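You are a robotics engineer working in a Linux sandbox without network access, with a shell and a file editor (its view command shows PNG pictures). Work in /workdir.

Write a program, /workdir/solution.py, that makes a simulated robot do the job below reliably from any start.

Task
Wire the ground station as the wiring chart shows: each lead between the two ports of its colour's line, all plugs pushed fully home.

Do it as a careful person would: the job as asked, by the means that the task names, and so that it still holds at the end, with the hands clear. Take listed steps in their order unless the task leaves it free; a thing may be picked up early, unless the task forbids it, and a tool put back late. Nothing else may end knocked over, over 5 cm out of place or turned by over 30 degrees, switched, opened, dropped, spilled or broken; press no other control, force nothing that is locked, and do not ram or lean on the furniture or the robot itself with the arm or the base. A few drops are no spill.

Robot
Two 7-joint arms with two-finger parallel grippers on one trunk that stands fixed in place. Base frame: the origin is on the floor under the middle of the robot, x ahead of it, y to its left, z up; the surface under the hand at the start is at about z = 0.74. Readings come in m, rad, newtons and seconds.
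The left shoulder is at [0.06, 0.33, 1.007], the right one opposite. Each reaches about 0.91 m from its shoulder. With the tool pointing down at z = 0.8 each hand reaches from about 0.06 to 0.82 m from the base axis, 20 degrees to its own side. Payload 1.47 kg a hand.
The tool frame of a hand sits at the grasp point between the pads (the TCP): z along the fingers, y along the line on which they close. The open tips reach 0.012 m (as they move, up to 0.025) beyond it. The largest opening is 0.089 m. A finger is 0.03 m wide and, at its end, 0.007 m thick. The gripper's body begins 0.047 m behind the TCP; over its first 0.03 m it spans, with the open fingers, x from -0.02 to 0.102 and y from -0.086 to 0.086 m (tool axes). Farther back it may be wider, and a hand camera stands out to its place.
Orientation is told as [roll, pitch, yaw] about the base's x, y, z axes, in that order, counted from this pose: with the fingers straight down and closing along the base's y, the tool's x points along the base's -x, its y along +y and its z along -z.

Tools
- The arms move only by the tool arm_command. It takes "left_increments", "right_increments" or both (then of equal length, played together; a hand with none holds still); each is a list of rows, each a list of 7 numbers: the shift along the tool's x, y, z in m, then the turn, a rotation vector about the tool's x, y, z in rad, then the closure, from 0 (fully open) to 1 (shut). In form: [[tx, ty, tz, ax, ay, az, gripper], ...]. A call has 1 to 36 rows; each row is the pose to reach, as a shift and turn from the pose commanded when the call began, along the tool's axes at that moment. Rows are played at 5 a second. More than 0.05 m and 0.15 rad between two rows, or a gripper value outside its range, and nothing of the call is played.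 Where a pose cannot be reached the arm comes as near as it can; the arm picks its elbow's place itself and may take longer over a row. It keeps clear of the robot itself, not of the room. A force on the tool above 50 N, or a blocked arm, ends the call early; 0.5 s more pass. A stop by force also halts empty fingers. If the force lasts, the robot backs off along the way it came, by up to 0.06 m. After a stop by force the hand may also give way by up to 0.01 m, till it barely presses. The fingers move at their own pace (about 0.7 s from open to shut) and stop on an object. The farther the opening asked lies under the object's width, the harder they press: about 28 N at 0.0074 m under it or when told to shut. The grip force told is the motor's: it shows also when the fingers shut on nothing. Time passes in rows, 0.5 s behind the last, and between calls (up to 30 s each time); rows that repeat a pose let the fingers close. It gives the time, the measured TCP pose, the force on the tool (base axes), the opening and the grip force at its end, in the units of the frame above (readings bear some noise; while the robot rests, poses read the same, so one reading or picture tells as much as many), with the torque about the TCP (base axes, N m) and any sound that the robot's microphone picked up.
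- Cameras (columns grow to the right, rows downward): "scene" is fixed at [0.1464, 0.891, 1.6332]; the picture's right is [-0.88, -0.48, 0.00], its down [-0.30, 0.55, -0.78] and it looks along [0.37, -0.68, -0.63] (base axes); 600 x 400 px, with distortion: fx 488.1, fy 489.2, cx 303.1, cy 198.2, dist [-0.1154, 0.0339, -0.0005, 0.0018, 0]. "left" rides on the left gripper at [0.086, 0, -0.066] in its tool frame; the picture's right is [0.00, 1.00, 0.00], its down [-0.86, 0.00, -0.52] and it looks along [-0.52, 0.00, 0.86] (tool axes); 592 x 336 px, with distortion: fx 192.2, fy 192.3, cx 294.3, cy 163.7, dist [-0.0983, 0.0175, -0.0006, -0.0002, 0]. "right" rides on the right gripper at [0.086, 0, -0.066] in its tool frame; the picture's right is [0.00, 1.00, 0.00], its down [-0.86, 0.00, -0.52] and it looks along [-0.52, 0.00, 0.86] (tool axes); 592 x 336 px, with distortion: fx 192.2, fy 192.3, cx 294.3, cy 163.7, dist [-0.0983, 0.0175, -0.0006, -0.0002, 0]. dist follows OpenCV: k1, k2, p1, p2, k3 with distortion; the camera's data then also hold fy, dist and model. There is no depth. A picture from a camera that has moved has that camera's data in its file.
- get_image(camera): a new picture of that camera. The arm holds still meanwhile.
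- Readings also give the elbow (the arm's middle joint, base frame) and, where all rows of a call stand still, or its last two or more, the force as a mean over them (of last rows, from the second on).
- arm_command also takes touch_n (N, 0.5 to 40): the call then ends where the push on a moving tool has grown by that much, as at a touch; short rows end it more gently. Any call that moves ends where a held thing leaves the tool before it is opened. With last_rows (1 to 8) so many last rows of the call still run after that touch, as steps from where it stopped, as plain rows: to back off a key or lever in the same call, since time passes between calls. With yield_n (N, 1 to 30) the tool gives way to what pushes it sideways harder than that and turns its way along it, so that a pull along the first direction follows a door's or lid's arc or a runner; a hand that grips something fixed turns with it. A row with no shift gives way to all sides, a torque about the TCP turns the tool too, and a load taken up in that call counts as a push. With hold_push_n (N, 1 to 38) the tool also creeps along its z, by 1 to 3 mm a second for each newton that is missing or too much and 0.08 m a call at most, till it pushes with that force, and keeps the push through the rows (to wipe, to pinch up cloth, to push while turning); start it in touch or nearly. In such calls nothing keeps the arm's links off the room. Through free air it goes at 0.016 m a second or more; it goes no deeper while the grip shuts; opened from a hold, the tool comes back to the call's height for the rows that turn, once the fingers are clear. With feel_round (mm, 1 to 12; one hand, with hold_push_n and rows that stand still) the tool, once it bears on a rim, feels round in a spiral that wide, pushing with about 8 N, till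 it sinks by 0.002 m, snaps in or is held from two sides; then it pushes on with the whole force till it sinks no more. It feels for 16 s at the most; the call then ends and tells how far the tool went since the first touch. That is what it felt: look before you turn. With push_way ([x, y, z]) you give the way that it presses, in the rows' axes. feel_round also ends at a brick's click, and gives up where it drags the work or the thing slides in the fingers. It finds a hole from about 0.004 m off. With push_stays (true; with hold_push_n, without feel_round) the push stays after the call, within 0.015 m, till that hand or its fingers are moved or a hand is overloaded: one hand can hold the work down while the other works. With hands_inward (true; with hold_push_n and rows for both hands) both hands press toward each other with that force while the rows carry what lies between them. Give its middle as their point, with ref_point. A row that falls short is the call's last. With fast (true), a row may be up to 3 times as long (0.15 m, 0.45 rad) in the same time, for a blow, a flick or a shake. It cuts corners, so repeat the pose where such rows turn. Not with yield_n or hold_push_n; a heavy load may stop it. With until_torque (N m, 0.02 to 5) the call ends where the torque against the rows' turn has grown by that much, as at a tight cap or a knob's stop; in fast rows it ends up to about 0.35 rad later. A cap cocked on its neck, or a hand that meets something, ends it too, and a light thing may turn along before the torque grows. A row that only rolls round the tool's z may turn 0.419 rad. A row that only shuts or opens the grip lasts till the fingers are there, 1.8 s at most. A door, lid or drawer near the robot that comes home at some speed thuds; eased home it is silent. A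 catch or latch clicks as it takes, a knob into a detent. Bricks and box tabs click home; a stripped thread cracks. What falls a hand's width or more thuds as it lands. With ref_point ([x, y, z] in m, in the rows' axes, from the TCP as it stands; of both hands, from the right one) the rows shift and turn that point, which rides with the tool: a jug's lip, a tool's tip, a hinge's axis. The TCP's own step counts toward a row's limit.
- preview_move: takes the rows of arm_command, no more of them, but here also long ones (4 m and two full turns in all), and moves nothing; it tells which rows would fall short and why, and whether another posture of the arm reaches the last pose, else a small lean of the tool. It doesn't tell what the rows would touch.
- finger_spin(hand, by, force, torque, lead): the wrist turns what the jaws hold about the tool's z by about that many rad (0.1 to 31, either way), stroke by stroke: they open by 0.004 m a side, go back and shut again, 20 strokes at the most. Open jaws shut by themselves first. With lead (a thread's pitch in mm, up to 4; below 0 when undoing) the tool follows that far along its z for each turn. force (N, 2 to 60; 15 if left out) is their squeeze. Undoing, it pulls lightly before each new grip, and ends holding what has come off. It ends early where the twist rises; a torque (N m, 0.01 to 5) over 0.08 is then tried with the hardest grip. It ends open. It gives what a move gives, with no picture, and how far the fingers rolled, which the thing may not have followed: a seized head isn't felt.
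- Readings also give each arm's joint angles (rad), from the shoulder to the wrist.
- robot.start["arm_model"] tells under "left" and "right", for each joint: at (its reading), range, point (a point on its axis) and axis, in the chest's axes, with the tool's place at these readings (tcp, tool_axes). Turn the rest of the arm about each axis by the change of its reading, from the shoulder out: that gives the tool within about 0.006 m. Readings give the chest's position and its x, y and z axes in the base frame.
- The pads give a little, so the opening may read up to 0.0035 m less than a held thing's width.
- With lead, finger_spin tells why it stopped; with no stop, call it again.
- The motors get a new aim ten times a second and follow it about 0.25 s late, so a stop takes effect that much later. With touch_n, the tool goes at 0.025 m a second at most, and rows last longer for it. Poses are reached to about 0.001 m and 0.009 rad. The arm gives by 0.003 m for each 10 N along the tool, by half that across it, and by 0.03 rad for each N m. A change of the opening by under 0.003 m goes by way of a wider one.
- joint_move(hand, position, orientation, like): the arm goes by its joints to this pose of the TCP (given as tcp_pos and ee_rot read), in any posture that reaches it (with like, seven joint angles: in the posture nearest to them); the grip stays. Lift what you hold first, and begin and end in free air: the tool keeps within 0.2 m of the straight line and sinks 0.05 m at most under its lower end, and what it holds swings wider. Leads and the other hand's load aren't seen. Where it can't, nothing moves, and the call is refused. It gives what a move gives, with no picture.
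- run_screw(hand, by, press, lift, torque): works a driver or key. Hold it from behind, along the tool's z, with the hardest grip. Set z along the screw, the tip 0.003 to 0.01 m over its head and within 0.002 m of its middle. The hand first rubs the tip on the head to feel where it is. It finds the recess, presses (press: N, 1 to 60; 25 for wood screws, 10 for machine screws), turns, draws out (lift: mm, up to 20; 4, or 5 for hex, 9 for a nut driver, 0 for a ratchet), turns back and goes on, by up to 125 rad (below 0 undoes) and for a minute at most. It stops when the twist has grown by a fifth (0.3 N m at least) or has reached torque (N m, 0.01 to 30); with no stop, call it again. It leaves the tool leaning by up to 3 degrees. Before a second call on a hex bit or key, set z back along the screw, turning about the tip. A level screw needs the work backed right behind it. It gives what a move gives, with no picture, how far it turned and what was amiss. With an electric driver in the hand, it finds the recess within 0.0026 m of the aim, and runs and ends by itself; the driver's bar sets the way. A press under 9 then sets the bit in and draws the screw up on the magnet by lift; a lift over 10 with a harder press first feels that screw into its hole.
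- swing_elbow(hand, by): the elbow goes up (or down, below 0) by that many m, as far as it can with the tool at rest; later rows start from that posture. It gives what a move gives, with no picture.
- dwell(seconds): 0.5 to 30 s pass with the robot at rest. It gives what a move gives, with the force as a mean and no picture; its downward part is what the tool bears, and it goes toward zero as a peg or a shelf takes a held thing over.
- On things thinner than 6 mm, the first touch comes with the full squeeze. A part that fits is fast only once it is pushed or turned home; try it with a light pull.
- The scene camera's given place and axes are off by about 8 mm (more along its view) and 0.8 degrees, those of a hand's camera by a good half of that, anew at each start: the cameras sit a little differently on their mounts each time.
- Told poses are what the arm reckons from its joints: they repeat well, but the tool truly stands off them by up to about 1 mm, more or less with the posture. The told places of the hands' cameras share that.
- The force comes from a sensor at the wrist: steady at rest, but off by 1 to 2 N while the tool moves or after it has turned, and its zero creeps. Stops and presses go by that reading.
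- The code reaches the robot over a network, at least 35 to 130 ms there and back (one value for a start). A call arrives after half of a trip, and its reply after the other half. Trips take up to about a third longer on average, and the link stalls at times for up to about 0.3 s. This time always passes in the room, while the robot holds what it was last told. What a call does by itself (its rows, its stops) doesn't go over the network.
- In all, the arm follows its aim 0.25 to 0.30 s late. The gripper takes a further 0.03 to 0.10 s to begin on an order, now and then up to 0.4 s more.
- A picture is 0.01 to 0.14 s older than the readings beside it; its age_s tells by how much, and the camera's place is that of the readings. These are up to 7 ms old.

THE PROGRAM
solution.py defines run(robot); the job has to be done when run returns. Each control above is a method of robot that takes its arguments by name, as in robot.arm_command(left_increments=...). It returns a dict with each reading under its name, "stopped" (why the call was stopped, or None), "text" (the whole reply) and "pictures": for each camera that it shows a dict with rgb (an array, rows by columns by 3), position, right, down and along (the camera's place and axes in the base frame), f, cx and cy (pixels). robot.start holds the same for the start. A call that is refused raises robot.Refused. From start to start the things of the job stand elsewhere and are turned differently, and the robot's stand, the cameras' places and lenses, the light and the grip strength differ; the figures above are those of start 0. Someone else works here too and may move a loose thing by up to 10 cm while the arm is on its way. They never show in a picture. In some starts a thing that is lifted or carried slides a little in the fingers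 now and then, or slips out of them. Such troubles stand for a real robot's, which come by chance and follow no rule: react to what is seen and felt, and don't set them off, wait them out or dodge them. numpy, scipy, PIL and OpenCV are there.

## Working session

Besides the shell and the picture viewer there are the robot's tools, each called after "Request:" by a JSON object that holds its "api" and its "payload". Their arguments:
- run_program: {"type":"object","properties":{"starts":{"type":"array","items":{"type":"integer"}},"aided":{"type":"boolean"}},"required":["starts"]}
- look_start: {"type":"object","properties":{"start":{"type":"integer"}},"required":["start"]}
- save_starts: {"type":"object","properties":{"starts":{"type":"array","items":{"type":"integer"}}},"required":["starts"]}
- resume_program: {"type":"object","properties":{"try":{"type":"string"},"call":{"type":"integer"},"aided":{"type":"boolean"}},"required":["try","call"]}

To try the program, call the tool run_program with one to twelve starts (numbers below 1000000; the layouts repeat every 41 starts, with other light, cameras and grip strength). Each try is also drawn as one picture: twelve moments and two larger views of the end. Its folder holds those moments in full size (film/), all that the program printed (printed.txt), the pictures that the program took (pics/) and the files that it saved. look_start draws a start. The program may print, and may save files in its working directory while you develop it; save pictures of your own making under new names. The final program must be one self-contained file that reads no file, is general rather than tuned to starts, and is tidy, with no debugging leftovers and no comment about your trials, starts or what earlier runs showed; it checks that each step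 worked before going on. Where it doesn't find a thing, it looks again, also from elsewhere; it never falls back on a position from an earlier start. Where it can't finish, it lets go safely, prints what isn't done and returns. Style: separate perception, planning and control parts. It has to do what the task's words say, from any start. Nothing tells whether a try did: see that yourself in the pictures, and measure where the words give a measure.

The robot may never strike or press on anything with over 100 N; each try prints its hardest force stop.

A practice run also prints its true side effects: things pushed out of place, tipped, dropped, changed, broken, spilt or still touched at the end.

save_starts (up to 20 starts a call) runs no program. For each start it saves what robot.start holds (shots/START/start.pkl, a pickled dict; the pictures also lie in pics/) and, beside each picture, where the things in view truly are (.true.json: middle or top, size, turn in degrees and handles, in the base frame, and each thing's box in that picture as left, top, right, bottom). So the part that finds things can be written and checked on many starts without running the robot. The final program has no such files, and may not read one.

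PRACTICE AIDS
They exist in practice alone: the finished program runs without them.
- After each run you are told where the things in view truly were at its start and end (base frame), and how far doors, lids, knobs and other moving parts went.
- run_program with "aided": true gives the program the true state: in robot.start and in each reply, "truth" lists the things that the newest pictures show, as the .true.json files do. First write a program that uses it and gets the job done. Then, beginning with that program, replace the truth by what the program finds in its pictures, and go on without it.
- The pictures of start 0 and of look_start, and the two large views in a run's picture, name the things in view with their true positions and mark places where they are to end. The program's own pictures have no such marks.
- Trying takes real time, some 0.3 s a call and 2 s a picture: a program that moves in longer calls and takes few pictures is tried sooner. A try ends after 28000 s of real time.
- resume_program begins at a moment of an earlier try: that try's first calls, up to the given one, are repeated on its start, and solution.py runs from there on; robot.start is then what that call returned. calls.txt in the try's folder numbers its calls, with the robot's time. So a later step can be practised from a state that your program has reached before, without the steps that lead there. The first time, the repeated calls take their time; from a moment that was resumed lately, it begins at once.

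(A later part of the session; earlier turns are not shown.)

```bash
cd /workdir && cat src/45_order.py src/50_arms.py src/60_looking.py
```

```text
# ============================================================================ planning: order of work

PLUG_POINTS = [0, 1, 2, 3, -4, -3, -2, -1]
BEND_POINTS = [19, 20, 21]
SPOTS = [pose([x, y, 0], yaw) for x in (-0.34, -0.315, -0.285) for y in np.arange(-0.28, 0.281, 0.02)
         for yaw in (0, 0.4, -0.4) if abs(y + 0.2 * np.sin(yaw)) < 0.281]
ANOTHER_SHIFT, NEVER = 1.7, 100.0


@dataclass
class Step:
    """Either shifts a lead to the spot with this number or puts a plug in the port at seat."""
    lead: Lead
    spot: int = None
    plug: Plug = None
    seat: int = None


def ramp(value, none, full):
    return np.clip((value - none) / (full - none), 0, 1)


def outline(left, right, cable):
    """Points along a lead, from the pin of its left plug to that of its right one."""
    spine = np.linspace(0.02, -0.013, 4)
    return np.r_[left.along(spine), resampled(cable, 33), right.along(spine[::-1])]


def loop_outline(left, right):
    """The outline that a lead takes between two plugs which head the same way."""
    share = np.linspace(0, 1, 40)[:, None]
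    cables = [left.tail + (right.tail - left.tail) * share ** 2 * (3 - 2 * share)
              - 4 * depth * share * (1 - share) * heading(left.pose[3]) for depth in np.arange(0.03, 0.2, 0.005)]
    return outline(left, right, min(cables, key=lambda cable: abs(run_along(cable)[-1] - CABLE_LENGTH)))


def left_to_right(lead):
    """A lead's plugs and line in the order that leaves its loop untwisted; the line's ends stand for unseen plugs."""
    line = lead.line
    plugs = lead.plugs + [Plug(pose(line[end], bearing(line[end] - line[inner]))) for end, inner in ((0, 5), (-1, -6))
                          ][len(lead.plugs):]
    in_order = plugs[0].seat == 0 if lead.seats else winding(line) > 0
    return (plugs, line) if in_order else (plugs[::-1], line[::-1])


class Gaps:
    """Looks up how far points lie from each of many outlines, seen from above."""
    CELL, CORNER, SHAPE = 0.005, -0.5, (101, 201)

    def __init__(self, outlines):
        self.fields = []
        for points in outlines:
            empty = cv2.polylines(np.ones(self.SHAPE, np.uint8), [self._cells(points)[:, ::-1]], False, 0)
            self.fields.append(cv2.distanceTransform(empty, cv2.DIST_L2, 5).ravel() * self.CELL)

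    def _cells(self, points):
        return np.round((points[..., :2] - self.CORNER) / self.CELL).astype(np.int32)

    def __call__(self, groups):
        """For each group of points and each outline, the least gap."""
        cells = np.ravel_multi_index(np.moveaxis(self._cells(groups), -1, 0), self.SHAPE, "clip")
        return np.transpose([field[cells].min(1) for field in self.fields])


class Agenda:
    """Chooses the next step, so that no lead has to be pulled out from under another one.

    It rehearses every order of wiring, with the shifts that the order needs. A berth is a number for a
    way that a lead can lie: first the spots, then the leads as they lie now, then their plugged loops.
    Costs are counted in shifts; toil holds what earlier attempts at (colour, "shift" or "plug") add.
    """

    def __init__(self, leads, frame, toil):
        self.leads, self.frame, self.toil = {lead.colour: lead for lead in leads}, frame, toil
        self.now = {colour: len(SPOTS) + number for number, colour in enumerate(self.leads)}
        self.wired = {colour: berth + len(leads) for colour, berth in self.now.items()}
        laid = [Plug(pose([0.195, side * 0.04, BODY_WIDTH / 2])) for side in (1, -1)]
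        self.plugs = [[Plug(pose(Frame(spot[:3], spot[3]).to_base(plug.pose[:3]), spot[3])) for plug in laid]
                      for spot in SPOTS] + [left_to_right(lead)[0] for lead in leads]
        laid = loop_outline(*laid)
        lying = [outline(*plugs, line) for plugs, line in map(left_to_right, leads)]
        loops = [now if len(lead.seats) == 2 else loop_outline(*(Plug(pose(port - 0.015 * AHEAD)) for port in lead.ports))
                 for lead, now in zip(leads, lying)]
        outlines = np.array([Frame(spot[:3], spot[3]).to_base(laid) for spot in SPOTS] + lying)
        gaps = Gaps([*outlines, *loops])
        self.aside = outlines[:, PLUG_POINTS, 1].mean(1)
        self.touch = ramp(gaps(outlines), 0.03, 0.005)
        self.crowding = ramp(gaps(outlines[:, PLUG_POINTS]), 0.045, 0.015)
        self.bend_crowding = ramp(gaps(outlines[:, BEND_POINTS]), 0.03, 0.015)
        self.sweep = {lead.colour: ramp(gaps(np.hstack([outlines + share * (loop - outlines)
                                                        for share in (0.25, 0.5, 0.75)])), 0.02, 0.005)
                      for lead, loop in zip(leads, loops)}
        self.pickable = np.array([[[abs(plug.pose[3]) < 1.3 and within_reach(frame, hand, plug_grasp(plug.pose))
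                                    for hand in HANDS] for plug in plugs] for plugs in self.plugs])
        self.wiring = {lead.colour: self._wiring_costs(lead) for lead in leads}
        self.hindrances = {lead.colour: set().union(*(hindrances(plug, lead, leads) for plug in lead.loose))
                           for lead in leads}
        self.handling = np.array([self._spot_costs(spot) for spot in SPOTS] + [self._lift_costs(lead) for lead in leads])
        self.barred = {colour: np.zeros(len(SPOTS)) for colour in self.leads}

    def _spot_costs(self, spot):
        """For each hand, what it costs to lay a lead at a spot or to lift it from there."""
        path = laying_path(CableGrasp(spot[:3], spot[3]), 1, spot)
        return [0.2 * abs(spot[3]) + 4 * abs(spot[0] + 0.315)
                + NEVER * (not all(within_reach(self.frame, hand, tool) for tool in (path[1], path[-1]))) for hand in HANDS]

    def _lift_costs(self, lead):
        """For each hand, what it costs to lift a lead from where it lies."""
        grasps = [] if lead.seats else cable_grasps(lead, self.leads.values())
        return [next((grasp.cost for grasp in grasps if within_reach(self.frame, hand, grasp.tool(1)) and (
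            grasp.offset > LIFTING_OFFSET or within_reach(self.frame, hand, hoist_path(lead, grasp, 1)[2]))), NEVER)
            for hand in HANDS]

    def _wiring_costs(self, lead):
        """For each berth, what it costs to wire the lead from there, beginning at the left or the right port."""
        poses = np.array([[plug.pose for plug in plugs] for plugs in self.plugs])
        at_ports = [[within_reach(self.frame, hand, plug_grasp(pose(port))) for hand in HANDS] for port in lead.ports]
        unreachable = ~(self.pickable & at_ports).any(2).all(1)
        twisted = poses[:, 0, 1] < poses[:, 1, 1]
        waiting = poses[:, ::-1, :3] - (lead.ports - 0.04 * AHEAD)
        drag = ((length(waiting) - 0.16).clip(0) / 0.1) ** 2
        crossing = 3 * ramp(waiting[..., 1] * [1, -1], -0.04, 0.0)
        inner_first = 0.15 * (np.abs(lead.ports[:, 1]) > np.abs(lead.ports[::-1, 1]))
        return drag + crossing + inner_first + (5 * unreachable + 3 * twisted + 0.2 * (poses[..., 3] ** 2).sum(1))[:, None]

    def _shift(self, colour, order, berths, steps, waiting=()):
        """Rehearses shifting a lead, after those that lie on it, to the spot that suits the order; gives the cost."""
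        cost = sum(self._shift(other, order, berths, steps, (*waiting, colour))
                   if other not in waiting and colour not in self._on_top(other, berths) else 0.3
                   for other in self._on_top(colour, berths))
        before = order[:order.index(colour)]
        finished = [self.wired[other] for other in self.leads if other not in order[len(before):]]
        start = berths.pop(colour)
        staying = self.wiring[colour].min(1) + 1.5 * self.crowding[:, finished + list(berths.values())].sum(1)
        moving_on = (ANOTHER_SHIFT + 2 * np.abs(self.aside - self.leads[colour].ports[:, 1].mean())
                     + self.bend_crowding[:, list(berths.values())].sum(1))
        in_the_way = self.touch[:, [self.wired[other] for other in before]]
        outlook = np.minimum(staying + 4 * in_the_way.sum(1), moving_on) + 6 * in_the_way[:, :1].sum(1)
        effort = (1 + self.toil[colour, "shift"] + (self.handling + self.handling[start]).min(1)
                  + 0.15 * self.touch[:, finished].sum(1))
        for other, berth in berths.items():
            effort = effort + self.touch[:, berth] + 0.5 * (self.crowding[:, berth] + self.crowding[berth, :len(effort)])
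            outlook = outlook + 1.5 * self.touch[:, berth] * (other in before)
        berths[colour] = int(((effort + outlook)[:len(SPOTS)] + self.barred[colour]).argmin())
        steps.append(Step(self.leads[colour], spot=berths[colour]))
        return cost + effort[berths[colour]] + self.barred[colour][berths[colour]]

    def _on_top(self, colour, berths):
        """The unwired leads that lie on this one; berths lists the leads in the order in which they were laid."""
        later = list(berths)[list(berths).index(colour) + 1:]
        return [other for other, berth in berths.items() if (
            other in later and self.touch[berths[colour], berth] > 0.8 if berth < len(SPOTS)
            else berths[colour] == self.now[colour] and other in self.leads[colour].beneath)]

    def _trouble(self, colour, berths):
        """What it costs to wire a lead from its berth, as the others lie."""
        berth = berths[colour]
        others = [berths[other] for other in berths if other != colour]
        cost = 6 * self.touch[others, self.wired[colour]].sum() + 1.2 * self.sweep[colour][berth, others].sum()
        if self.leads[colour].seats:
            return cost + self.toil[colour, "plug"]
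        cost += self.wiring[colour][berth].min() + 3 * len(self._on_top(colour, berths))
        finished = set(self.leads) - set(berths)
        if berth < len(SPOTS):
            return cost + 1.5 * self.crowding[berth, others + [self.wired[other] for other in finished]].sum()
        gone = {other for other in berths if berths[other] != self.now[other]}
        return cost + self.toil[colour, "plug"] + 8 * bool(self.hindrances[colour] - gone)

    def _rehearse(self, order):
        """The cost and the steps of wiring the leads in this order."""
        berths, steps, cost = {colour: self.now[colour] for colour in order}, [], 0
        while order:
            colour = order[0]
            options = [(self._trouble(colour, berths), 0, berths, [])]
            for other in order if len(steps) < 20 else ():
                if options[0][0] > 1 and (other == colour or self._in_the_way(other, colour, berths)):
                    after, shifts = dict(berths), []
                    effort = self._shift(other, order, after, shifts)
                    options.append((effort + self._trouble(colour, after), effort, after, shifts))
            trouble, effort, berths, shifts = min(options, key=lambda option: option[0])
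            cost, steps = cost + (effort if shifts else trouble), steps + shifts
            if not shifts:
                lead, berth = self.leads[colour], berths.pop(colour)
                seat = 1 - lead.seats[0] if lead.seats else int(self.wiring[colour][berth].argmin())
                steps.append(Step(lead, plug=self.plugs[berth][seat], seat=seat))
                order = order[1:]
                cost += 3 * sum(bool(self.leads[other].seats) for other in order)
        return cost, steps

    def _in_the_way(self, other, colour, berths):
        return (self.touch[berths[other], self.wired[colour]] + self.sweep[colour][berths[colour], berths[other]]
                + self.crowding[berths[colour], berths[other]] > 0 or other in self._on_top(colour, berths))

    def next_step(self):
        unfinished = [colour for colour, lead in self.leads.items() if len(lead.seats) < 2]
        cost, steps = min(map(self._rehearse, permutations(unfinished)), key=lambda rehearsal: rehearsal[0])
        print("AGENDA", round(cost, 2), *[f"{s.lead.colour}:" + (f"seat{s.seat}" if s.spot is None else "(%.3f,%.2f,%.1f)" % tuple(SPOTS[s.spot][[0, 1, 3]])) for s in steps])  #DEV
        return steps[0]

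    def bar(self, step):
        """Keeps a lead off a spot that turned out to be beyond reach, and off its neighbours."""
        if step.spot is not None:
            self.barred[step.lead.colour] += 3 * (length(np.array(SPOTS) - SPOTS[step.spot]) < 0.022)
# ============================================================================ control: arms

POSTURES = {"main": ([0.40, 0.22, 1.0], [1.3, -0.6, -0.8, 2.3, -0.4, 1.3, -2.4]),
            "turned": ([0.40, 0.35, 1.0], [-1.3, -0.4, 1.2, 2.3, 0.4, 1.3, 2.9]),
            "parked": ([0.33, 0.52, 1.05], [1.3, -0.6, -0.8, 2.3, -0.4, 1.3, -2.4])}
TRAVEL_HEIGHT = 0.25


class Setback(Exception):
    """A step did not work."""


class Arms:
    """Moves the hands along paths of poses and keeps track of the poses commanded."""

    def __init__(self, robot):
        self.robot, self.readings, self.heard = robot, robot.start, ""
        self.closure = {hand: 0.0 for hand in HANDS}
        self.aim = {hand: np.zeros(6) for hand in HANDS}
        self.posture = dict.fromkeys(HANDS)
        self.calibrate(Frame(), {hand: np.zeros(6) for hand in HANDS})

    def calibrate(self, frame, mounts):
        self.frame, self.mounts = frame, mounts
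        self.aim = {hand: self.measured(hand) for hand in HANDS}

    def measured(self, hand):
        roll, pitch, yaw = self.readings[hand + "_ee_rot"]
        yaw = self.aim[hand][3] + wrapped(yaw - self.frame.yaw - self.aim[hand][3])
        return pose(self.frame.from_base(self.readings[hand + "_tcp_pos"]), yaw, -pitch, roll)

    def width(self, hand):
        return self.readings[hand + "_width"]

    def force(self, hand):
        return np.array(self.readings.get(hand + "_mean force", self.readings[hand + "_force"]))

    def look(self, hand):
        picture = self.robot.get_image(camera=hand)["pictures"][hand]
        return View(picture, self.measured(hand), self.frame, self.mounts[hand])

    def _steps(self, hand, path, stride, swing=0.12):
        steps, last = [], self.aim[hand]
        for goal in path:
            count = max(length(goal[:3] - last[:3]) / stride, length(goal[3:] - last[3:]) / swing, 1)
            steps += list(np.linspace(last, goal, int(np.ceil(count - 1e-6)) + 1)[1:])
            last = goal
        return steps

    def _rows(self, steps):
        rows = {}
        for hand, poses in steps.items():
            poses, axes = np.array(poses), tool_axes(self.aim[hand])
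            rows[hand + "_increments"] = np.column_stack([
                (poses[:, :3] - self.aim[hand][:3]) @ axes, Rotation.from_matrix(axes.T @ tool_axes(poses)).as_rotvec(),
                np.full(len(poses), self.closure[hand])]).tolist()
        return rows

    def can_reach(self, hand, path):
        try:
            reply = self.robot.preview_move(**self._rows({hand: self._steps(hand, path, 1.0, 0.8)}))
        except self.robot.Refused:
            return False
        return "fall short" not in reply["text"]

    def play(self, paths, stride=0.045, rest=0, **options):
        """Plays the hands' paths together; returns why they did not get to the end, or None."""
        steps = {hand: self._steps(hand, path, stride) for hand, path in paths.items()}
        count = max(map(len, steps.values())) + rest
        steps = {hand: poses + poses[-1:] * (count - len(poses)) for hand, poses in steps.items()}
        self.heard = ""
        self.posture.update(dict.fromkeys(paths))
        for first in range(0, count, 24):
            part = {hand: poses[first:first + 24] for hand, poses in steps.items()}
            self.readings = self.robot.arm_command(**self._rows(part), **options)
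            self.heard += str(self.readings.get("heard", ""))
            behind = [hand for hand, poses in part.items() if not self._followed(hand, poses)]
            if self.readings["stopped"] or behind:
                return self.readings["stopped"] or f"the {behind[0]} hand fell short"
        return None

    def _followed(self, hand, poses):
        """Works out the pose commanded after a call that was to play poses; tells whether the hand is there."""
        start, self.aim[hand] = self.aim[hand], poses[-1]
        reached = self.measured(hand)
        if self.readings["stopped"]:
            line = np.concatenate([np.linspace(a, b, 50) for a, b in zip([start] + poses, poses)])
            self.aim[hand] = line[nearest_pose(line, reached)]
        there = "out of reach" not in self.readings["text"] and length((reached - self.aim[hand])[:3]) < 0.02
        if not there or "now the measured one" in self.readings["text"]:
            self.aim[hand] = reached
        return there

    def move(self, hand, path, stride=0.045, rest=0):
        """Follows a path to its end, going on past poses that the arm only comes near."""
        for _ in range(4):
            steps = self._steps(hand, path, stride)
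            trouble = self.play({hand: path}, stride, rest)
            if not trouble:
                return
            if self.readings["stopped"]:
                break
            path = steps[nearest_pose(steps, self.aim[hand]) + 2:] or steps[-1:]
        raise Setback(trouble)

    def feel(self, hand, goal, newtons, stride):
        """Goes toward goal until the hand meets that force; tells whether it did."""
        return bool(self.play({hand: [goal]}, stride=stride, touch_n=newtons))

    def set_opening(self, hand, opening):
        """Takes effect with the hand's next move."""
        self.closure[hand] = float(np.clip(1 - opening / FULL_OPENING, 0, 1))

    def grip(self, hand, opening):
        self.set_opening(hand, opening)
        self.play({hand: [self.aim[hand]]}, rest=1)

    def settle(self, hand, path, stride):
        """Follows a path through free air; later moves make up for what the hand is off at its end."""
        self.move(hand, path, stride=stride, rest=2)
        self.aim[hand] = self.measured(hand)

    def rise(self, hands):
        low = [hand for hand in hands if self.aim[hand][2] < TRAVEL_HEIGHT - 0.01]
        if low:
            self.play({hand: [at_height(self.aim[hand], max(self.aim[hand][2], 0.1)),
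                              at_height(held_back(self.aim[hand], 0.11), TRAVEL_HEIGHT)] for hand in low})

    def take_posture(self, hand, posture):
        """Brings an empty hand's arm into one of the postures; tells whether it could."""
        if self.posture[hand] != posture:
            self.rise([hand])
            (x, y, z), joints = POSTURES[posture]
            try:
                self.readings = self.robot.joint_move(hand=hand, position=[x, SIDE[hand] * y, z],
                                                      orientation=[0, 0, 0], like=joints)
            except self.robot.Refused as refusal:
                print(f"The {hand} arm cannot take its {posture} posture: {refusal}")
                return False
            self.aim[hand] = np.zeros(6)
            self.aim[hand] = self.measured(hand)
            self.posture[hand] = None if self.readings["stopped"] else posture
        return self.posture[hand] == posture

    def come_home(self):
        for hand in sorted(HANDS, key=lambda hand: SIDE[hand] * self.aim[hand][1]):
            self.take_posture(hand, "main")

    def choose(self, options, attempt=0):
        """Makes ready for the first option (hand, path) within reach and returns it; later attempts start later."""
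        first = attempt % max(len(options), 1)
        options = options[first:] + options[:first]
        self.rise(HANDS)
        for posture, hand in product(("main", "turned"), dict.fromkeys(hand for hand, _ in options)):
            if self.take_posture(OTHER[hand], "parked") and self.take_posture(hand, posture):
                for option in options:
                    if option[0] == hand and self.can_reach(*option):
                        return option
        return None
# ============================================================================ control: looking


def look_with_both(arms, left_pose, middle):
    """Takes a view with each hand, at poses that mirror each other about the line y = middle."""
    goals = {hand: shifted(left_pose * [1, side, 1, side, 1, side], middle * LEFT) for hand, side in SIDE.items()}
    if arms.play({hand: [goal] for hand, goal in goals.items()}, rest=2):
        for hand, goal in goals.items():
            arms.play({hand: [goal]}, rest=2)
    return [(hand, arms.look(hand)) for hand in HANDS]


def survey_ports(arms):
    """Finds the ports, calibrates the hand cameras on them and sets the station's frame."""

    def sighted(left_pose, middle):
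        return [(hand, view, find_rings(view)) for hand, view in look_with_both(arms, left_pose, middle)]

    for ahead, middle, farther in ((0.40, 0.0, 0.0), (0.44, 0.06, 0.02), (0.37, -0.06, -0.015)):
        rings = sighted(pose([ahead, 0.19, TOLD_TABLE + 0.24], 0, 0.45), middle)
        for back, aside, *angles in ((0.10, 0.15, 0, 0.55, 0), (0.10, 0.2, 0, 0.5, 0.25), (0.12, 0.22, -0.45, 0.3, 0),
                                     (0.10, 0.2, 0, 0.5, -0.25), (0.12, 0.19, 0.45, 0.35, 0)):
            row = ring_row([place for _, _, places in rings for place in places], 1)
            print("rough row", len(row), [len(places) for _, _, places in rings])  #DEV
            if len(row) < 3:
                break
            rings += sighted(pose([np.median(row[:, 0]) - back - farther, aside, TOLD_TABLE + 0.115], *angles),
                             row[[0, -1], 1].mean())
        measured = measure_ports(rings)
        if measured:
            mounts, ports = measured
            print("mounts", {hand: mount.round(5).tolist() for hand, mount in mounts.items()})  #DEV
            print("ports", ports.round(5).tolist())  #DEV
            arms.calibrate(station_frame(ports), mounts)
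            return arms.frame.from_base(ports)
    raise Setback("the row of ports was not found")


def read_chart(arms, ports):
    """For each colour, its left and its right port."""
    readings = []
    for back, aside, height in ((0.06, 0.16, 0.30), (0.03, 0.15, 0.33), (0.09, 0.2, 0.32), (0.04, 0.22, 0.28)):
        for _, view in look_with_both(arms, pose([-back, aside, height], -0.15, 0.95), 0.0):
            readings += chart_readings(view, ports)
        wiring = agreed_wiring(readings)
        print("chart", Counter(readings))  #DEV
        if wiring:
            return {colour: ports[np.array(wiring) == colour] for colour in COLOURS}
    raise Setback("the wiring chart could not be read")


def overview(arms, offset=0.0):
    """Sights of the whole mat; offset moves all viewpoints."""
    for hand in HANDS:
        arms.set_opening(hand, WORK_OPENING)
    return [Sight(view)
            for back, tilt, middle in ((0.11, 0.1, 0.09), (0.28, -0.1, 0.09), (0.28, -0.1, -0.09), (0.11, 0.1, -0.09))
            for _, view in look_with_both(arms, pose([-back, 0.18, 0.18], 0, tilt), middle + offset)]


def look_closely(arms, hand, colour, plug):
    """The plug as it lies now, seen from three places near it."""
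    sights = []
    for ahead, aside, up in ((0.03, 0.07, 0.115), (0.03, -0.07, 0.115), (-0.035, 0, 0.075)):
        place = Frame(plug.pose[:3], plug.pose[3]).to_base([ahead, SIDE[hand] * aside, up])
        tool = pose(np.minimum(place, [-0.06, 1, 1]), plug.pose[3], TILT)
        while not clear_of_devices(shifted(tool, 0.01 * AHEAD)):
            tool = shifted(tool, -0.005 * AHEAD)
        arms.play({hand: [tool]}, rest=2)
        sights.append(Sight(arms.look(hand)))
    seen = fit_plug(sights, colour, plug.pose)
    print("CLOSE", colour, plug.pose, round(plug.likeness, 2), seen.pose, round(seen.likeness, 2))  #DEV
    if seen.likeness < 0.6 * plug.likeness or length(seen.tail - plug.tail) > 0.008:
        raise Setback(f"the {colour} plug is no longer where it was seen")
    return seen


def confirm_cable(arms, hand, lead, point):
    """Checks from where the hand is that the cable still runs through point as it did."""
    near = lead.line[length(lead.line - point) < 0.06]
    around = 0.002 * np.array(list(product((-1, 0, 1), repeat=3)))
    strengths = Sight(arms.look(hand)).strength_at(lead.colour, near[:, None] + around).max(1)
    print("CONFIRM", lead.colour, np.isfinite(strengths).mean(), known_mean(strengths.clip(0, 0.6)) / 0.6)  #DEV
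    if np.isfinite(strengths).any() and known_mean(strengths.clip(0, 0.6)) < 0.4:
        raise Setback(f"the {lead.colour} lead is no longer where it was seen")
```

```bash
cd /workdir && cat src/70_handling.py src/80_job.py
```

```text
# ============================================================================ control: handling

PLUG_WIDTHS, CABLE_WIDTHS = (0.0105, 0.0135), (0.0015, 0.0052)
PROBE_FORCE, SEATING_FORCE = 6, 17
PROBE_OFFSETS = 0.002 * np.array([(0, 0, 0), (0, 0, 1), (0, 0, -1), (0, 1, 0), (0, -1, 0), (0, 0, 2), (0, 0, -2),
                                  (0, 1, 1), (0, -1, 1), (0, 1, -1), (0, -1, -1)])


def holds(arms, hand, widths):
    return widths[0] < arms.width(hand) < widths[1]


def take_hold(arms, hand, tool, widths, overshoot):
    """Feels the way down to a grasp, or a little beyond it, and shuts the fingers on something of that width."""
    arms.move(hand, [shifted(tool, 0.045 * UP), shifted(tool, 0.017 * UP)], stride=0.025)
    if arms.feel(hand, shifted(tool, -overshoot * UP), 3, 0.0025):
        if arms.aim[hand][2] > tool[2] + 0.0025:
            raise Setback("a finger came down on something")
        arms.move(hand, [shifted(arms.aim[hand], 0.0008 * UP)])
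    arms.grip(hand, 0)
    if not holds(arms, hand, widths):
        width = arms.width(hand)
        arms.grip(hand, WORK_OPENING)
        raise Setback(f"the fingers shut to {width * 1000:.1f} mm")


def carry(arms, hand, path, widths, stride):
    arms.move(hand, path, stride=stride, rest=1)
    if not holds(arms, hand, widths):
        raise Setback("the lead slipped out of the fingers")


def let_go(arms, hand):
    arms.grip(hand, WORK_OPENING)
    arms.play({hand: [shifted(arms.aim[hand], 0.05 * UP - 0.02 * np.sin(arms.aim[hand][4]) * heading(arms.aim[hand][3]))]},
              stride=0.02)


def set_down(arms, hand):
    """Lowers whatever the hand holds onto the table, away from the devices, and lets go."""
    if arms.width(hand) > CABLE_WIDTHS[0]:
        tool = arms.aim[hand]
        back = np.clip(tool[0] - 0.6 * tool[2], min(tool[0], 0.03 - MAT_DEPTH), -0.11) - tool[0]
        arms.play({hand: [held_back(tool, 0.09), at_height(shifted(tool, back * AHEAD), 0.05)]},
                  stride=0.02)
        arms.feel(hand, at_height(arms.aim[hand], 0.031), 3, 0.004)
    let_go(arms, hand)


def move_cable(arms, lead, options, attempt):
    """Takes a lead by its cable along one of the options; False if none is within reach."""
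    choice = arms.choose(options, attempt)
    if not choice:
        return False
    hand, path = choice
    print("SHIFT" if len(path) > 7 else "FREE", lead.colour, hand, path[1], path[-1])  #DEV
    arms.move(hand, path[:1], rest=2)
    confirm_cable(arms, hand, lead, path[1][:3] - FINGER_REACH * UP)
    take_hold(arms, hand, path[1], CABLE_WIDTHS, 0.006)
    for first in range(2, len(path) - 1, 3):
        carry(arms, hand, path[:-1][first:first + 3], CABLE_WIDTHS, 0.02)
        first == 5 and SNAP(hand)  #DEV
    arms.feel(hand, path[-1], 3, 0.004)
    let_go(arms, hand)
    return True


class HeldPlug:
    """A plug that a hand takes up from the pose where it lies."""

    def __init__(self, arms, hand, colour, lying):
        self.arms, self.hand, self.colour = arms, hand, colour
        take_hold(arms, hand, plug_grasp(lying), PLUG_WIDTHS, 0.0015)
        tool = arms.measured(hand)
        self.offset = (lying[:3] - tool[:3]) @ tool_axes(tool) * [1, 0, 1]
        self.tilt = tool[4] - lying[4]
        INHAND(self, "gripped")  #DEV

    def tool_at(self, middle):
        return pose_carrying(self.offset, middle, 0, self.tilt)

    def bring(self, middle):
        """Carries the plug over everything on the table, to end heading for the ports."""
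        start, goal = self.arms.aim[self.hand], self.tool_at(middle)
        aloft = [at_height(held_back(tool, 0.085), 0.095) for tool in (start, goal)]
        carry(self.arms, self.hand, aloft + [goal], PLUG_WIDTHS, 0.022)

    def insert(self, port):
        """Finds the hole by touch and pushes the plug in; returns the gap that is left, None if it did not enter."""
        arms, hand, pin = self.arms, self.hand, PIN_LENGTH[self.colour]
        home = self.tool_at(port - BODY_LENGTH / 2 * AHEAD)
        self.bring(port - 0.055 * AHEAD)
        INHAND(self, "brought", port)  #DEV
        for offset in PROBE_OFFSETS:
            start = shifted(home, offset - (pin + 0.005) * AHEAD)
            arms.settle(hand, [start], 0.01)
            arms.move(hand, [start])
            for force, depth in ((PROBE_FORCE, 0.002), (SEATING_FORCE, 0.012)):
                arms.feel(hand, shifted(home, offset + depth * AHEAD), force, 0.0014)
                gap = home[0] - arms.measured(hand)[0]
                print("PUSH", offset * 1000, force, round(gap * 1000, 1), arms.heard)  #DEV
                if gap > pin - 0.001:
                    break
            if "snap" in arms.heard or gap < pin - 0.004:
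                return gap
            if not holds(arms, hand, PLUG_WIDTHS):
                raise Setback("the plug slipped out of the fingers")
            arms.move(hand, [start], stride=0.005)
        return None


def press_home(arms, hand, port, gap=0.0):
    """Grips a plug that stands about gap out of its port and pushes it; returns how far it went in."""
    tool = plug_grasp(pose(port - (BODY_LENGTH / 2 + max(gap, 0.004)) * AHEAD - 0.003 * UP))
    take_hold(arms, hand, tool, PLUG_WIDTHS, 0)
    start = arms.measured(hand)[0]
    arms.feel(hand, shifted(arms.aim[hand], 0.02 * AHEAD), SEATING_FORCE, 0.0014)
    travel = arms.measured(hand)[0] - start
    print("PRESS", port, round(travel * 1000, 1), arms.heard)  #DEV
    let_go(arms, hand)
    return travel


def plug_in(arms, colour, plug, port, attempt):
    """Puts a loose plug in a port; False if no hand reaches both."""
    choice = arms.choose(plug_options(arms.frame, plug, port), attempt)
    if not choice:
        return False
    hand, path = choice
    lying = resting(look_closely(arms, hand, colour, plug))
    if not arms.can_reach(hand, path[1:]) and arms.choose([choice]):
        arms.move(hand, path[:1])
    gap = HeldPlug(arms, hand, colour, lying).insert(port)
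    if gap is None:
        raise Setback(f"the {colour} plug did not go into its port")
    snapped = "snap" in arms.heard
    let_go(arms, hand)
    for _ in range(3):
        if snapped and gap < 0.002:
            break
        travel = press_home(arms, hand, port, gap)
        gap, snapped = gap - travel, travel < 0.001 or "snap" in arms.heard
    SEATED(arms, hand, colour, port)  #DEV
    return True
# ============================================================================ control: the job

MOST_ROUNDS = 36


class Job:
    """Looks, takes one step, and looks again, until all plugs are home."""

    def __init__(self, arms):
        self.arms = arms
        self.wiring = {}
        self.seats = {colour: set() for colour in COLOURS}
        self.pressed = set()
        self.toil = Counter()
        self.setbacks = 0

    def work(self):
        self.arms.come_home()
        self.wiring = read_chart(self.arms, survey_ports(self.arms))
        for number in range(MOST_ROUNDS):
            leads = self.look(number)
            if not self.undone():
                return
            try:
                if any(len(lead.seats) < 2 for lead in leads):
                    self.pressed.clear()
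                    self.take_step(leads)
                else:
                    self.press_all()
                self.setbacks = 0
            except Setback as setback:
                print(f"Setback: {setback}.")
                self.setbacks += 1
                self.let_go()

    def undone(self):
        return [f"the {colour} lead's {side} plug is not " + ("pressed home" if seat in self.seats[colour] else "plugged in")
                for colour in COLOURS for seat, side in enumerate(HANDS) if (colour, seat) not in self.pressed]

    def let_go(self):
        for hand in HANDS:
            if self.arms.closure[hand] == 1:
                set_down(self.arms, hand)

    def look(self, number):
        """The leads as they lie; where one is not seen whole, it also looks from other places."""
        self.arms.come_home()
        sights = []
        for offset in np.array([0.0, 0.045]) - 0.015 * (number % 3):
            sights += overview(self.arms, offset)
            leads = find_leads(sights, self.wiring, self.seats)
            SEEN(self, number, leads)  #DEV
            if sum(len(lead.plugs) for lead in leads) == PORT_COUNT:
                break
        for lead in leads:
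            self.seats[lead.colour] = set(lead.seats)
        self.pressed = {(colour, seat) for colour, seat in self.pressed if seat in self.seats[colour]}
        return leads

    def take_step(self, leads):
        """Takes the first step of the agenda that turns out to be possible."""
        agenda = Agenda(leads, self.arms.frame, self.toil)
        for refusals in range(8):
            step = agenda.next_step()
            if self.plug(step, leads) if step.spot is None else self.shift(step, leads, refusals):
                return
            agenda.bar(step)
        raise Setback("no step is within reach")

    def shift(self, step, leads, refusals):
        arms, lead = self.arms, step.lead
        self.toil[lead.colour, "shift"] += 0.15
        options = shift_options(arms.frame, lead, leads, SPOTS[step.spot])
        moved = move_cable(arms, lead, options, self.setbacks)
        if not moved and (not options or refusals >= 3):
            moved = move_cable(arms, lead, nudge_options(arms.frame, lead, leads), self.setbacks)
        if moved:
            self.toil[lead.colour, "plug"] = 0
        return moved

    def plug(self, step, leads):
        arms, lead = self.arms, step.lead
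        self.toil[lead.colour, "plug"] += 1
        stubborn = lead.seats and self.toil[lead.colour, "plug"] % 3 == 0
        if (not stubborn and not hindrances(step.plug, lead, leads)
                and plug_in(arms, lead.colour, step.plug, lead.ports[step.seat], self.setbacks)):
            self.seats[lead.colour].add(step.seat)
            self.toil[lead.colour, "plug"] = 0
            return True
        return bool(lead.seats) and move_cable(
            arms, lead, freeing_options(arms.frame, lead, leads, step.plug, step.seat), self.setbacks)

    def press_all(self):
        """Presses each plug once more, since a tug on its cable may have drawn it out a little."""
        arms = self.arms
        ends = [(colour, seat) for colour in COLOURS for seat in self.seats[colour] if (colour, seat) not in self.pressed]
        hand = None
        for colour, seat in sorted(ends, key=lambda end: self.wiring[end[0]][end[1], 1]):
            port = self.wiring[colour][seat]
            tool = plug_grasp(pose(port - 0.015 * AHEAD))
            path = [shifted(tool, 0.05 * UP - 0.01 * AHEAD), tool]
            hands = nearest_hands(arms.frame, port)
            if hand != hands[0] or not arms.can_reach(hand, path):
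                if hand:
                    arms.play({hand: [shifted(arms.aim[hand], 0.04 * UP - 0.07 * AHEAD)]})
                path.insert(0, shifted(tool, 0.08 * UP - 0.07 * AHEAD))
                choice = arms.choose([(hand, path) for hand in hands])
                if not choice:
                    raise Setback("a port is beyond reach")
                hand = choice[0]
            arms.move(hand, path[:-1])
            SEATED(arms, hand, colour, port)  #DEV
            if any(press_home(arms, hand, port) < 0.0015 for _ in range(3)):
                self.pressed.add((colour, seat))
            SEATED(arms, hand, colour, port)  #DEV


def run(robot):
    job = Job(Arms(robot))
    try:
        job.work()
    except (Setback, robot.Refused) as setback:
        print(f"Stopped: {setback}.")
    job.let_go()
    job.arms.come_home()
    print("Not done: " + "; ".join(job.undone()) + "." if job.undone() else "All leads are wired as the chart shows.")
```

```bash
cd /workdir && cat src/30_leads.py src/35_cables.py
```

```text
# ============================================================================ perception: leads

GRIPPER_OUTLINE = np.array([(x, side * y, z) for side in (1, -1) for x, y, z in (
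    (0.017, 0.024, 0.028), (0.017, 0.043, -0.014), (0.022, 0.066, -0.045), (0.022, 0.06, -0.075))])


def on_mat(points, margin=0.0):
    return (points[..., 0] > -MAT_DEPTH - margin) & (np.abs(points[..., 1]) < MAT_HALF_WIDTH + margin)


@dataclass
class Plug:
    """The pose of a plug body's middle, heading toward the pin; seat is 0 or 1 in the left or right port."""
    pose: np.ndarray
    likeness: float = 0.0
    seat: int = None

    @property
    def tail(self):
        return self.along(-0.02)

    def along(self, distance):
        return self.pose[:3] + np.multiply.outer(distance, attitude(self.pose[3:])[:, 0])


class Sight:
    """What one view shows of the leads. Its maps hold NaN where it cannot tell."""

    def __init__(self, view):
        self.view = view
        rows, columns = view.rgb.shape[:2]
        coarse = np.stack(np.meshgrid(np.arange(1.5, columns, 4), np.arange(1.5, rows, 4)), -1)
        table = cv2.resize(view.on_level(coarse, 0.0), (columns, rows))
        gripper = view.project(view.tool[:3] + GRIPPER_OUTLINE @ tool_axes(view.tool).T)
        usable = ((table[..., 0] < -0.002) & (length(table - view.position) < 0.42)).astype(np.uint8)
        usable = cv2.fillConvexPoly(usable, cv2.convexHull(gripper.astype(np.int32)), 0) > 0
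        mat = usable & on_mat(table)
        strengths = self._strengths(np.median(view.rgb[mat], 0) if mat.any() else view.rgb.mean((0, 1)))
        self.strength, self.inwardness = {}, {}
        for colour, strength in strengths.items():
            covered = np.any([strengths[other] > 0.5 for other in HUES if other != colour], 0) & (strength < 0.5)
            self.strength[colour] = np.where(usable, strength, np.nan)
            self.inwardness[colour] = np.where(usable & ~covered, self._inwardness(strength), np.nan)

    def _strengths(self, white):
        """For each colour, how clearly each pixel shows something narrow of that colour."""
        view = self.view
        span = int(view.focal[0] * 0.03 / view.position[2]) | 1
        kernel = np.ones((span, span), np.uint8)
        shade = cv2.GaussianBlur(view.rgb, (0, 0), 0.6) / white
        hue, saturation = hue_and_saturation(shade + 0.05)
        strengths = {}
        for colour, middle in HUES.items():
            strength = saturation / SATURATIONS[colour] * np.clip((0.62 - np.abs(wrapped(hue - middle))) / 0.3, 0, 1)
            strengths[colour] = strength - cv2.morphologyEx(strength, cv2.MORPH_OPEN, kernel, iterations=2)
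        value = shade.mean(2)
        fingers = [[(FINGER_HALF_WIDTH, side * (WORK_OPENING / 2 + 0.006), z) for side in (1, -1)]
                   for z in np.linspace(-0.015, 0.005, 9)]
        black = np.median(sample(value, view.project(view.tool[:3] + fingers @ tool_axes(view.tool).T)))
        ground = cv2.morphologyEx(cv2.GaussianBlur(value, (0, 0), 1.5), cv2.MORPH_CLOSE, kernel)
        darkness = (ground - value).clip(0) / np.maximum(ground - black, 0.15)
        darkness *= np.sqrt(np.clip((0.25 - saturation) / 0.1, 0, 1))
        around = np.ones((11, 11), np.uint8)
        faintest = 0.8 + 0.3 * cv2.dilate(np.max(list(strengths.values()), 0) * 2, around).clip(0, 1)
        darkest = cv2.dilate(cv2.GaussianBlur(darkness, (0, 0), 0.8), around)
        strengths["black"] = 1.1 * (darkness / np.maximum(darkest, faintest)) ** 2
        return strengths

    @staticmethod
    def _inwardness(strength):
        """How many pixels deep each pixel lies inside an outline; below zero outside."""
        inside = (cv2.resize(strength, None, fx=2, fy=2) > 0.5).astype(np.uint8)
        inward, outward = (cv2.distanceTransform(mask, cv2.DIST_L2, 5).clip(0.5, 60) for mask in (inside, 1 - inside))
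        return cv2.resize(inward - outward, None, fx=0.5, fy=0.5, interpolation=cv2.INTER_AREA) / 2

    def strength_at(self, colour, points):
        return sample(self.strength[colour], self.view.project(points), np.nan)

    def inwardness_at(self, colour, points):
        return sample(self.inwardness[colour], self.view.project(points), np.nan) * self.view.pixel_size(points)


def known_mean(values, axis=None):
    return np.nansum(values, axis) / np.maximum(np.isfinite(values).sum(axis), 1)


def pieces(beads):
    """For each bead, the number of the unbroken piece that it belongs to."""
    tree = cKDTree(beads[:, :2])
    return connected_components(tree.sparse_distance_matrix(tree, 0.014), directed=False)[1]


def find_beads(sights, colour):
    """Balls [x, y, z, radius] that fill what is seen of a colour; the other views give each its height."""
    heights = np.arange(-0.03, 0.047, 0.002)
    lying = np.abs(heights - 0.004) < 0.003
    found = [np.empty((0, 5))]
    for sight in sights:
        inwardness = np.nan_to_num(sight.inwardness[colour])
        ridge = (inwardness > 0.1) & (inwardness > cv2.dilate(inwardness, np.ones((3, 3), np.uint8)) - 0.4)
        if not ridge.any():
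            continue
        points = sight.view.on_level(np.argwhere(ridge)[:, None, ::-1], heights[:, None])
        radii = inwardness[ridge][:, None] * sight.view.pixel_size(points)
        support = np.zeros_like(radii)
        for other in sights:
            if other is not sight:
                agreement = (other.inwardness_at(colour, points) + 0.0007) / (radii + 0.0007)
                nearness = np.minimum(sight.view.pixel_size(points) / other.view.pixel_size(points), 1) ** 2
                support += np.nan_to_num(np.clip(agreement, -1.2, 1.1)) * nearness
        allowed = support > np.where(lying, -0.1, 0.5)
        score = np.where(allowed, support - 15 * np.abs(heights - radii), -np.inf)
        best = np.dstack([points, radii, score])[np.arange(len(score)), score.argmax(1)]
        found.append(best[allowed.any(1)])
    beads = np.concatenate(found)
    beads = beads[on_mat(beads, 0.11) & (beads[:, 3] < 0.011)]
    beads = beads[np.argsort(-beads[:, 4])]
    beads = beads[np.unique(np.round(beads[:, :3] / [0.0015, 0.0015, 0.02]), axis=0, return_index=True)[1], :4]
    piece = pieces(beads)
    return beads[np.bincount(piece, on_mat(beads))[piece] >= 4]


def body_edges():
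    """Points on the edges of a plug's body, each with its edge's direction and its two faces' normals."""
    half = np.array([BODY_LENGTH, BODY_WIDTH, BODY_WIDTH]) / 2
    edges = []
    for axis, one, two in product(range(3), (1, -1), (1, -1)):
        direction, first, second = np.roll(np.eye(3), -axis, 0) * [[1], [one], [two]]
        for share in np.linspace(-0.8, 0.8, 6) if axis == 0 else (-0.65, 0, 0.65):
            edges.append([(first + second + share * direction) * half, direction, first, second])
    return np.transpose(edges, (1, 0, 2))


def outline_strengths(sight, colour, poses, reach):
    """The colour's strength so many pixels inside and outside the outlines of bodies at these poses."""
    points, directions, first, second = body_edges()[:, None] @ np.swapaxes(attitude(poses[:, 3:]), 1, 2)
    points = points + poses[:, None, :3]
    rays = points - sight.view.position
    on_outline = (first * rays).sum(-1) * (second * rays).sum(-1) < 0
    outward = unit(np.cross(directions, rays))
    outward *= (np.sign((outward * (first + second)).sum(-1)) * sight.view.pixel_size(points))[..., None]
    return [np.where(on_outline, sight.strength_at(colour, points + step * outward), np.nan)
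            for step in (0.3 - reach, 0.3 + reach)]


def fit_body(sights, colour, guess):
    """The pose of a plug's body whose outline has the most contrast in the views, by a narrowing search."""
    random = np.random.default_rng(0)
    middle, spread = guess, np.diag([0.003, 0.003, 0.002, 0.25, 0.08, 0.08]) ** 2
    for reach in np.linspace(2.4, 1.3, 12):
        poses = random.multivariate_normal(middle, spread, 160)
        sunk = BODY_WIDTH / 2 + np.abs(np.sin(poses[:, 4:])) @ [BODY_LENGTH / 2, BODY_WIDTH / 2] - poses[:, 2]
        score = -20 * np.maximum(sunk - 0.0005, 0) - 0.1 * np.abs(poses[:, 4:]).sum(1)
        for sight in sights:
            inside, outside = outline_strengths(sight, colour, poses, reach)
            score += np.nansum(inside - outside, 1) / (24 * len(sights))
        best = poses[np.argsort(-score)[:24]]
        middle, spread = best.mean(0), 0.25 * spread + 0.75 * (best - middle).T @ (best - middle) / len(best)
    return middle


def fit_plug(sights, colour, guess):
    """The plug near a guessed pose; its back is the end that the cable leaves."""
    sights = [sight for sight in sights if np.isfinite(sight.strength_at(colour, guess[None, None, :3]))]
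    sights = sorted(sights, key=lambda sight: length(sight.view.position - guess[:3]))[:3]
    if not sights:
        return Plug(guess)
    plug = Plug(fit_body(sights, colour, guess))
    ends = plug.along(np.outer([1, -1], np.linspace(0.021, 0.031, 6)))
    front, back = known_mean([sight.strength_at(colour, ends) for sight in sights], (0, 2))
    if front > back:
        plug.pose[3:] = wrapped(plug.pose[3:] * [1, -1, -1] + [np.pi, 0, 0])
    outlines = np.array([outline_strengths(sight, colour, plug.pose[None], 2.2) for sight in sights])
    plug.likeness = known_mean(np.minimum(outlines[:, 0], 1) - outlines[:, 1]) - 0.4 * max(0.4 - abs(front - back), 0)
    return plug


def find_plugs(sights, colour, beads):
    """The loose plugs among the thick beads, the most convincing first."""
    thick = beads[(beads[:, 3] > 0.0042) & (beads[:, 2] > -0.003), :3]
    plugs = []
    for _ in range(5):
        crowds = [thick[near] for near in cKDTree(thick).query_ball_point(thick, 0.014) if len(near) >= 4]
        if not crowds:
            break
        crowd = max(crowds, key=lambda crowd: len(crowd) * (1 if on_mat(crowd[0], 0.02) else 0.1))
        guess = pose(crowd.mean(0), bearing(main_direction(crowd[:, :2])))
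        plug = fit_plug(sights, colour, guess)
        plug.likeness -= 0.15 * (not on_mat(plug.pose, 0.02))
        print("   candidate", colour, len(crowd), plug.pose, round(plug.likeness, 2))  #DEV
        plugs.append(plug)
        thick = thick[distances(thick, np.r_[crowd, plug.along(np.linspace(-0.025, 0.015, 9))]) > 0.005]
    kept = []
    for plug in sorted(plugs, key=lambda plug: -plug.likeness):
        if plug.likeness > 0.28 and all(length(plug.pose[:3] - other.pose[:3]) > 0.01 for other in kept):
            kept.append(plug)
    return kept
# ============================================================================ perception: whole leads

LINE_POINTS = 121


@dataclass
class Lead:
    """A lead as it lies. Its line starts at its first plug; beneath names the leads that lie on it."""
    colour: str
    ports: np.ndarray
    plugs: list
    line: np.ndarray
    beneath: set = field(default_factory=set)

    @property
    def seats(self):
        return [plug.seat for plug in self.plugs if plug.seat is not None]

    @property
    def loose(self):
        return [plug for plug in self.plugs if plug.seat is None]

    def balls(self):
        """Balls [x, y, z, radius] that fill the lead."""
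        bodies = [np.c_[plug.along(np.linspace(-0.012, 0.018, 7)), np.full(7, BODY_WIDTH / 2)] for plug in self.plugs]
        return np.concatenate([np.c_[self.line, np.full(len(self.line), CABLE_RADIUS)], *bodies])


class CableMap:
    """The table from above, as cells that are cheap to pass where one lead's beads lie."""
    CELL, CORNER, SHAPE = 0.002, -0.45, (226, 451)

    def __init__(self, beads, other_beads):
        self.beads = beads[:, :3]
        hidden = self._distance(other_beads) < 0.005
        self.cost = np.minimum(1 + (self._distance(beads) / 0.0012) ** 2, np.where(hidden, 12, 40))
        self.cost[::self.SHAPE[1]] = 1e6

    def _cells(self, points):
        indices = np.round((np.asarray(points)[..., :2] - self.CORNER) / self.CELL).astype(int)
        return np.ravel_multi_index(indices.T, self.SHAPE, "clip")

    def _distance(self, points):
        empty = np.ones(self.SHAPE, np.uint8)
        empty.flat[self._cells(points)] = 0
        return cv2.distanceTransform(empty, cv2.DIST_L2, 5).ravel() * self.CELL

    def _spread(self, cost, sources):
        width = self.SHAPE[1]
        cells = np.arange(len(cost) - width - 1)
        neighbours = cells + np.array([[1], [width], [width - 1], [width + 1]])
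        weights = (cost[cells] + cost[neighbours]) / 2 * np.sqrt([[1], [1], [2], [2]])
        graph = coo_matrix((weights.ravel(), (np.tile(cells, 4), neighbours.ravel())), shape=(len(cost),) * 2)
        return dijkstra(graph, False, self._cells(sources), return_predecessors=True, min_only=True)[:2]

    def _farthest(self, sources):
        """The bead that lies farthest along the cable from all sources."""
        piece = pieces(self.beads)
        costs, before = self._spread(self.cost, sources or self.beads[piece == np.bincount(piece).argmax()][:1])
        cells = self._cells(self.beads)
        worth = -0.2 * costs[cells]
        while (cells >= 0).any():
            worth += cells >= 0
            cells = np.where(cells >= 0, before[cells], -1)
        return self.beads[worth.argmax()]

    def _route(self, cost, start, goal):
        before, cells = self._spread(cost, [goal])[1], [self._cells(start)]
        while before[cells[-1]] >= 0:
            cells.append(before[cells[-1]])
        return np.transpose(np.unravel_index(cells, self.SHAPE)) * self.CELL + self.CORNER

    def trace(self, ends):
        """The cable's middle line, of which up to two ends are known."""
        while len(ends) < 2:
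            ends = ends + [self._farthest(ends)]
        way = self._route(self.cost, *ends)
        if run_along(way)[-1] < 0.85 * CABLE_LENGTH:
            loop = self._farthest(ends)
            way = self._route(self.cost, ends[0], loop)
            way = np.r_[way, self._route(np.maximum(self.cost, 8 * (self._distance(way) < 0.004)), loop, ends[1])]
        way = resampled(way, LINE_POINTS)
        heights = np.median(self.beads[cKDTree(self.beads[:, :2]).query(way, 9)[1], 2], 1)
        return np.c_[gaussian_filter1d(way, 1.2, axis=0, mode="nearest"), gaussian_filter1d(heights, 2, mode="nearest")]

    def doubt(self, line):
        """How far a line falls short of being a whole cable that was really seen."""
        unseen = np.mean(self.cost[self._cells(line)] > 20)
        return 3 * unseen + min(5 * max(abs(run_along(line)[-1] - CABLE_LENGTH) - 0.015, 0), 0.4)


def seated_plug(sights, colour, ports, seat):
    """A plug that was put in a port, the more convincing the more its tail shows."""
    plug = Plug(pose(ports[seat] - BODY_LENGTH / 2 * AHEAD), seat=seat)
    tail = plug.along(np.linspace(-0.027, -0.017, 4))[:, None] + np.outer([-0.002, 0, 0.002], LEFT)
    strengths = np.array([sight.strength_at(colour, tail) for sight in sights]).max(2).clip(0, 1)
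    plug.likeness = 0.3 + (known_mean(strengths) if np.isfinite(strengths).any() else 0.5)
    return plug


def assemble_lead(colour, ports, candidates, cable):
    """The lead between the two candidate plugs that are the most convincing together with their cable."""
    best, best_score = None, -np.inf
    for plugs in (list(plugs) for count in (2, 1, 0) for plugs in combinations(candidates, count)):
        score = sum(plug.likeness for plug in plugs)
        if score > best_score:
            line = cable.trace([plug.tail for plug in plugs])
            score -= cable.doubt(line)
            if score > best_score:
                best, best_score = Lead(colour, ports, plugs, line), score
    return best


def unbrokenness(sight, lead, index):
    """How little the look of a cable changes at a point of its line; NaN where the view cannot tell."""
    stretch = lead.line[np.clip(index + np.arange(-8, 9), 0, LINE_POINTS - 1)]
    aside = np.cross(unit(stretch[10] - stretch[6]), UP)
    points = resampled(stretch, 49)[:, None] + np.outer(np.linspace(-0.0025, 0.0025, 9), aside)
    strengths = sight.strength_at(lead.colour, points)
    if np.isnan(strengths).any():
        return np.nan
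    shades = sample(sight.view.rgb, sight.view.project(points))
    usual = np.median(shades[np.arange(len(shades)), strengths.argmax(1)], 0)
    return -length(shades[17:32] - usual).min(1).max()


def mark_crossings(sights, leads):
    """Notes which lead lies on which: at a crossing the upper cable is higher and looks unbroken."""
    for one, other in combinations(leads, 2):
        gaps, nearest = cKDTree(other.line[:, :2]).query(one.line[:, :2])
        for index in find_peaks(-gaps, height=-0.003, distance=8)[0]:
            look = known_mean([unbrokenness(sight, one, index) - unbrokenness(sight, other, nearest[index])
                               for sight in sights])
            rise = one.line[index, 2] - other.line[nearest[index], 2]
            lower, upper = (other, one) if look / 30 + rise / 0.002 > 0 else (one, other)
            lower.beneath.add(upper.colour)
    for lower, upper in permutations(leads, 2):
        for plug in lower.loose:
            gaps = distances(upper.line[:, :2], plug.along(np.linspace(-0.015, 0.012, 10))[:, :2])
            if gaps.min() < 0.003:
                over = upper.line[gaps.argmin(), 2] > plug.pose[2]
                (lower if over else upper).beneath.add((upper if over else lower).colour)


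def find_leads(sights, wiring, seats):
    """The leads that can be seen; seats tells for each colour the ports that were plugged."""
    beads = {colour: find_beads(sights, colour) for colour in COLOURS}
    coloured = np.concatenate([beads[colour] for colour in HUES])
    beads["black"] = beads["black"][distances(beads["black"][:, :2], coloured[:, :2]) > 0.003]
    leads = []
    for colour, ports in wiring.items():
        if len(beads[colour]) >= 20:
            seated = [seated_plug(sights, colour, ports, seat) for seat in sorted(seats[colour])]
            loose = [plug for plug in find_plugs(sights, colour, beads[colour])
                     if all(length(plug.pose[:3] - other.tail) > 0.02 for other in seated)]
            cable = CableMap(beads[colour], np.concatenate([beads[other] for other in COLOURS if other != colour]))
            leads.append(assemble_lead(colour, ports, seated + loose, cable))
    mark_crossings(sights, leads)
    return leads
```

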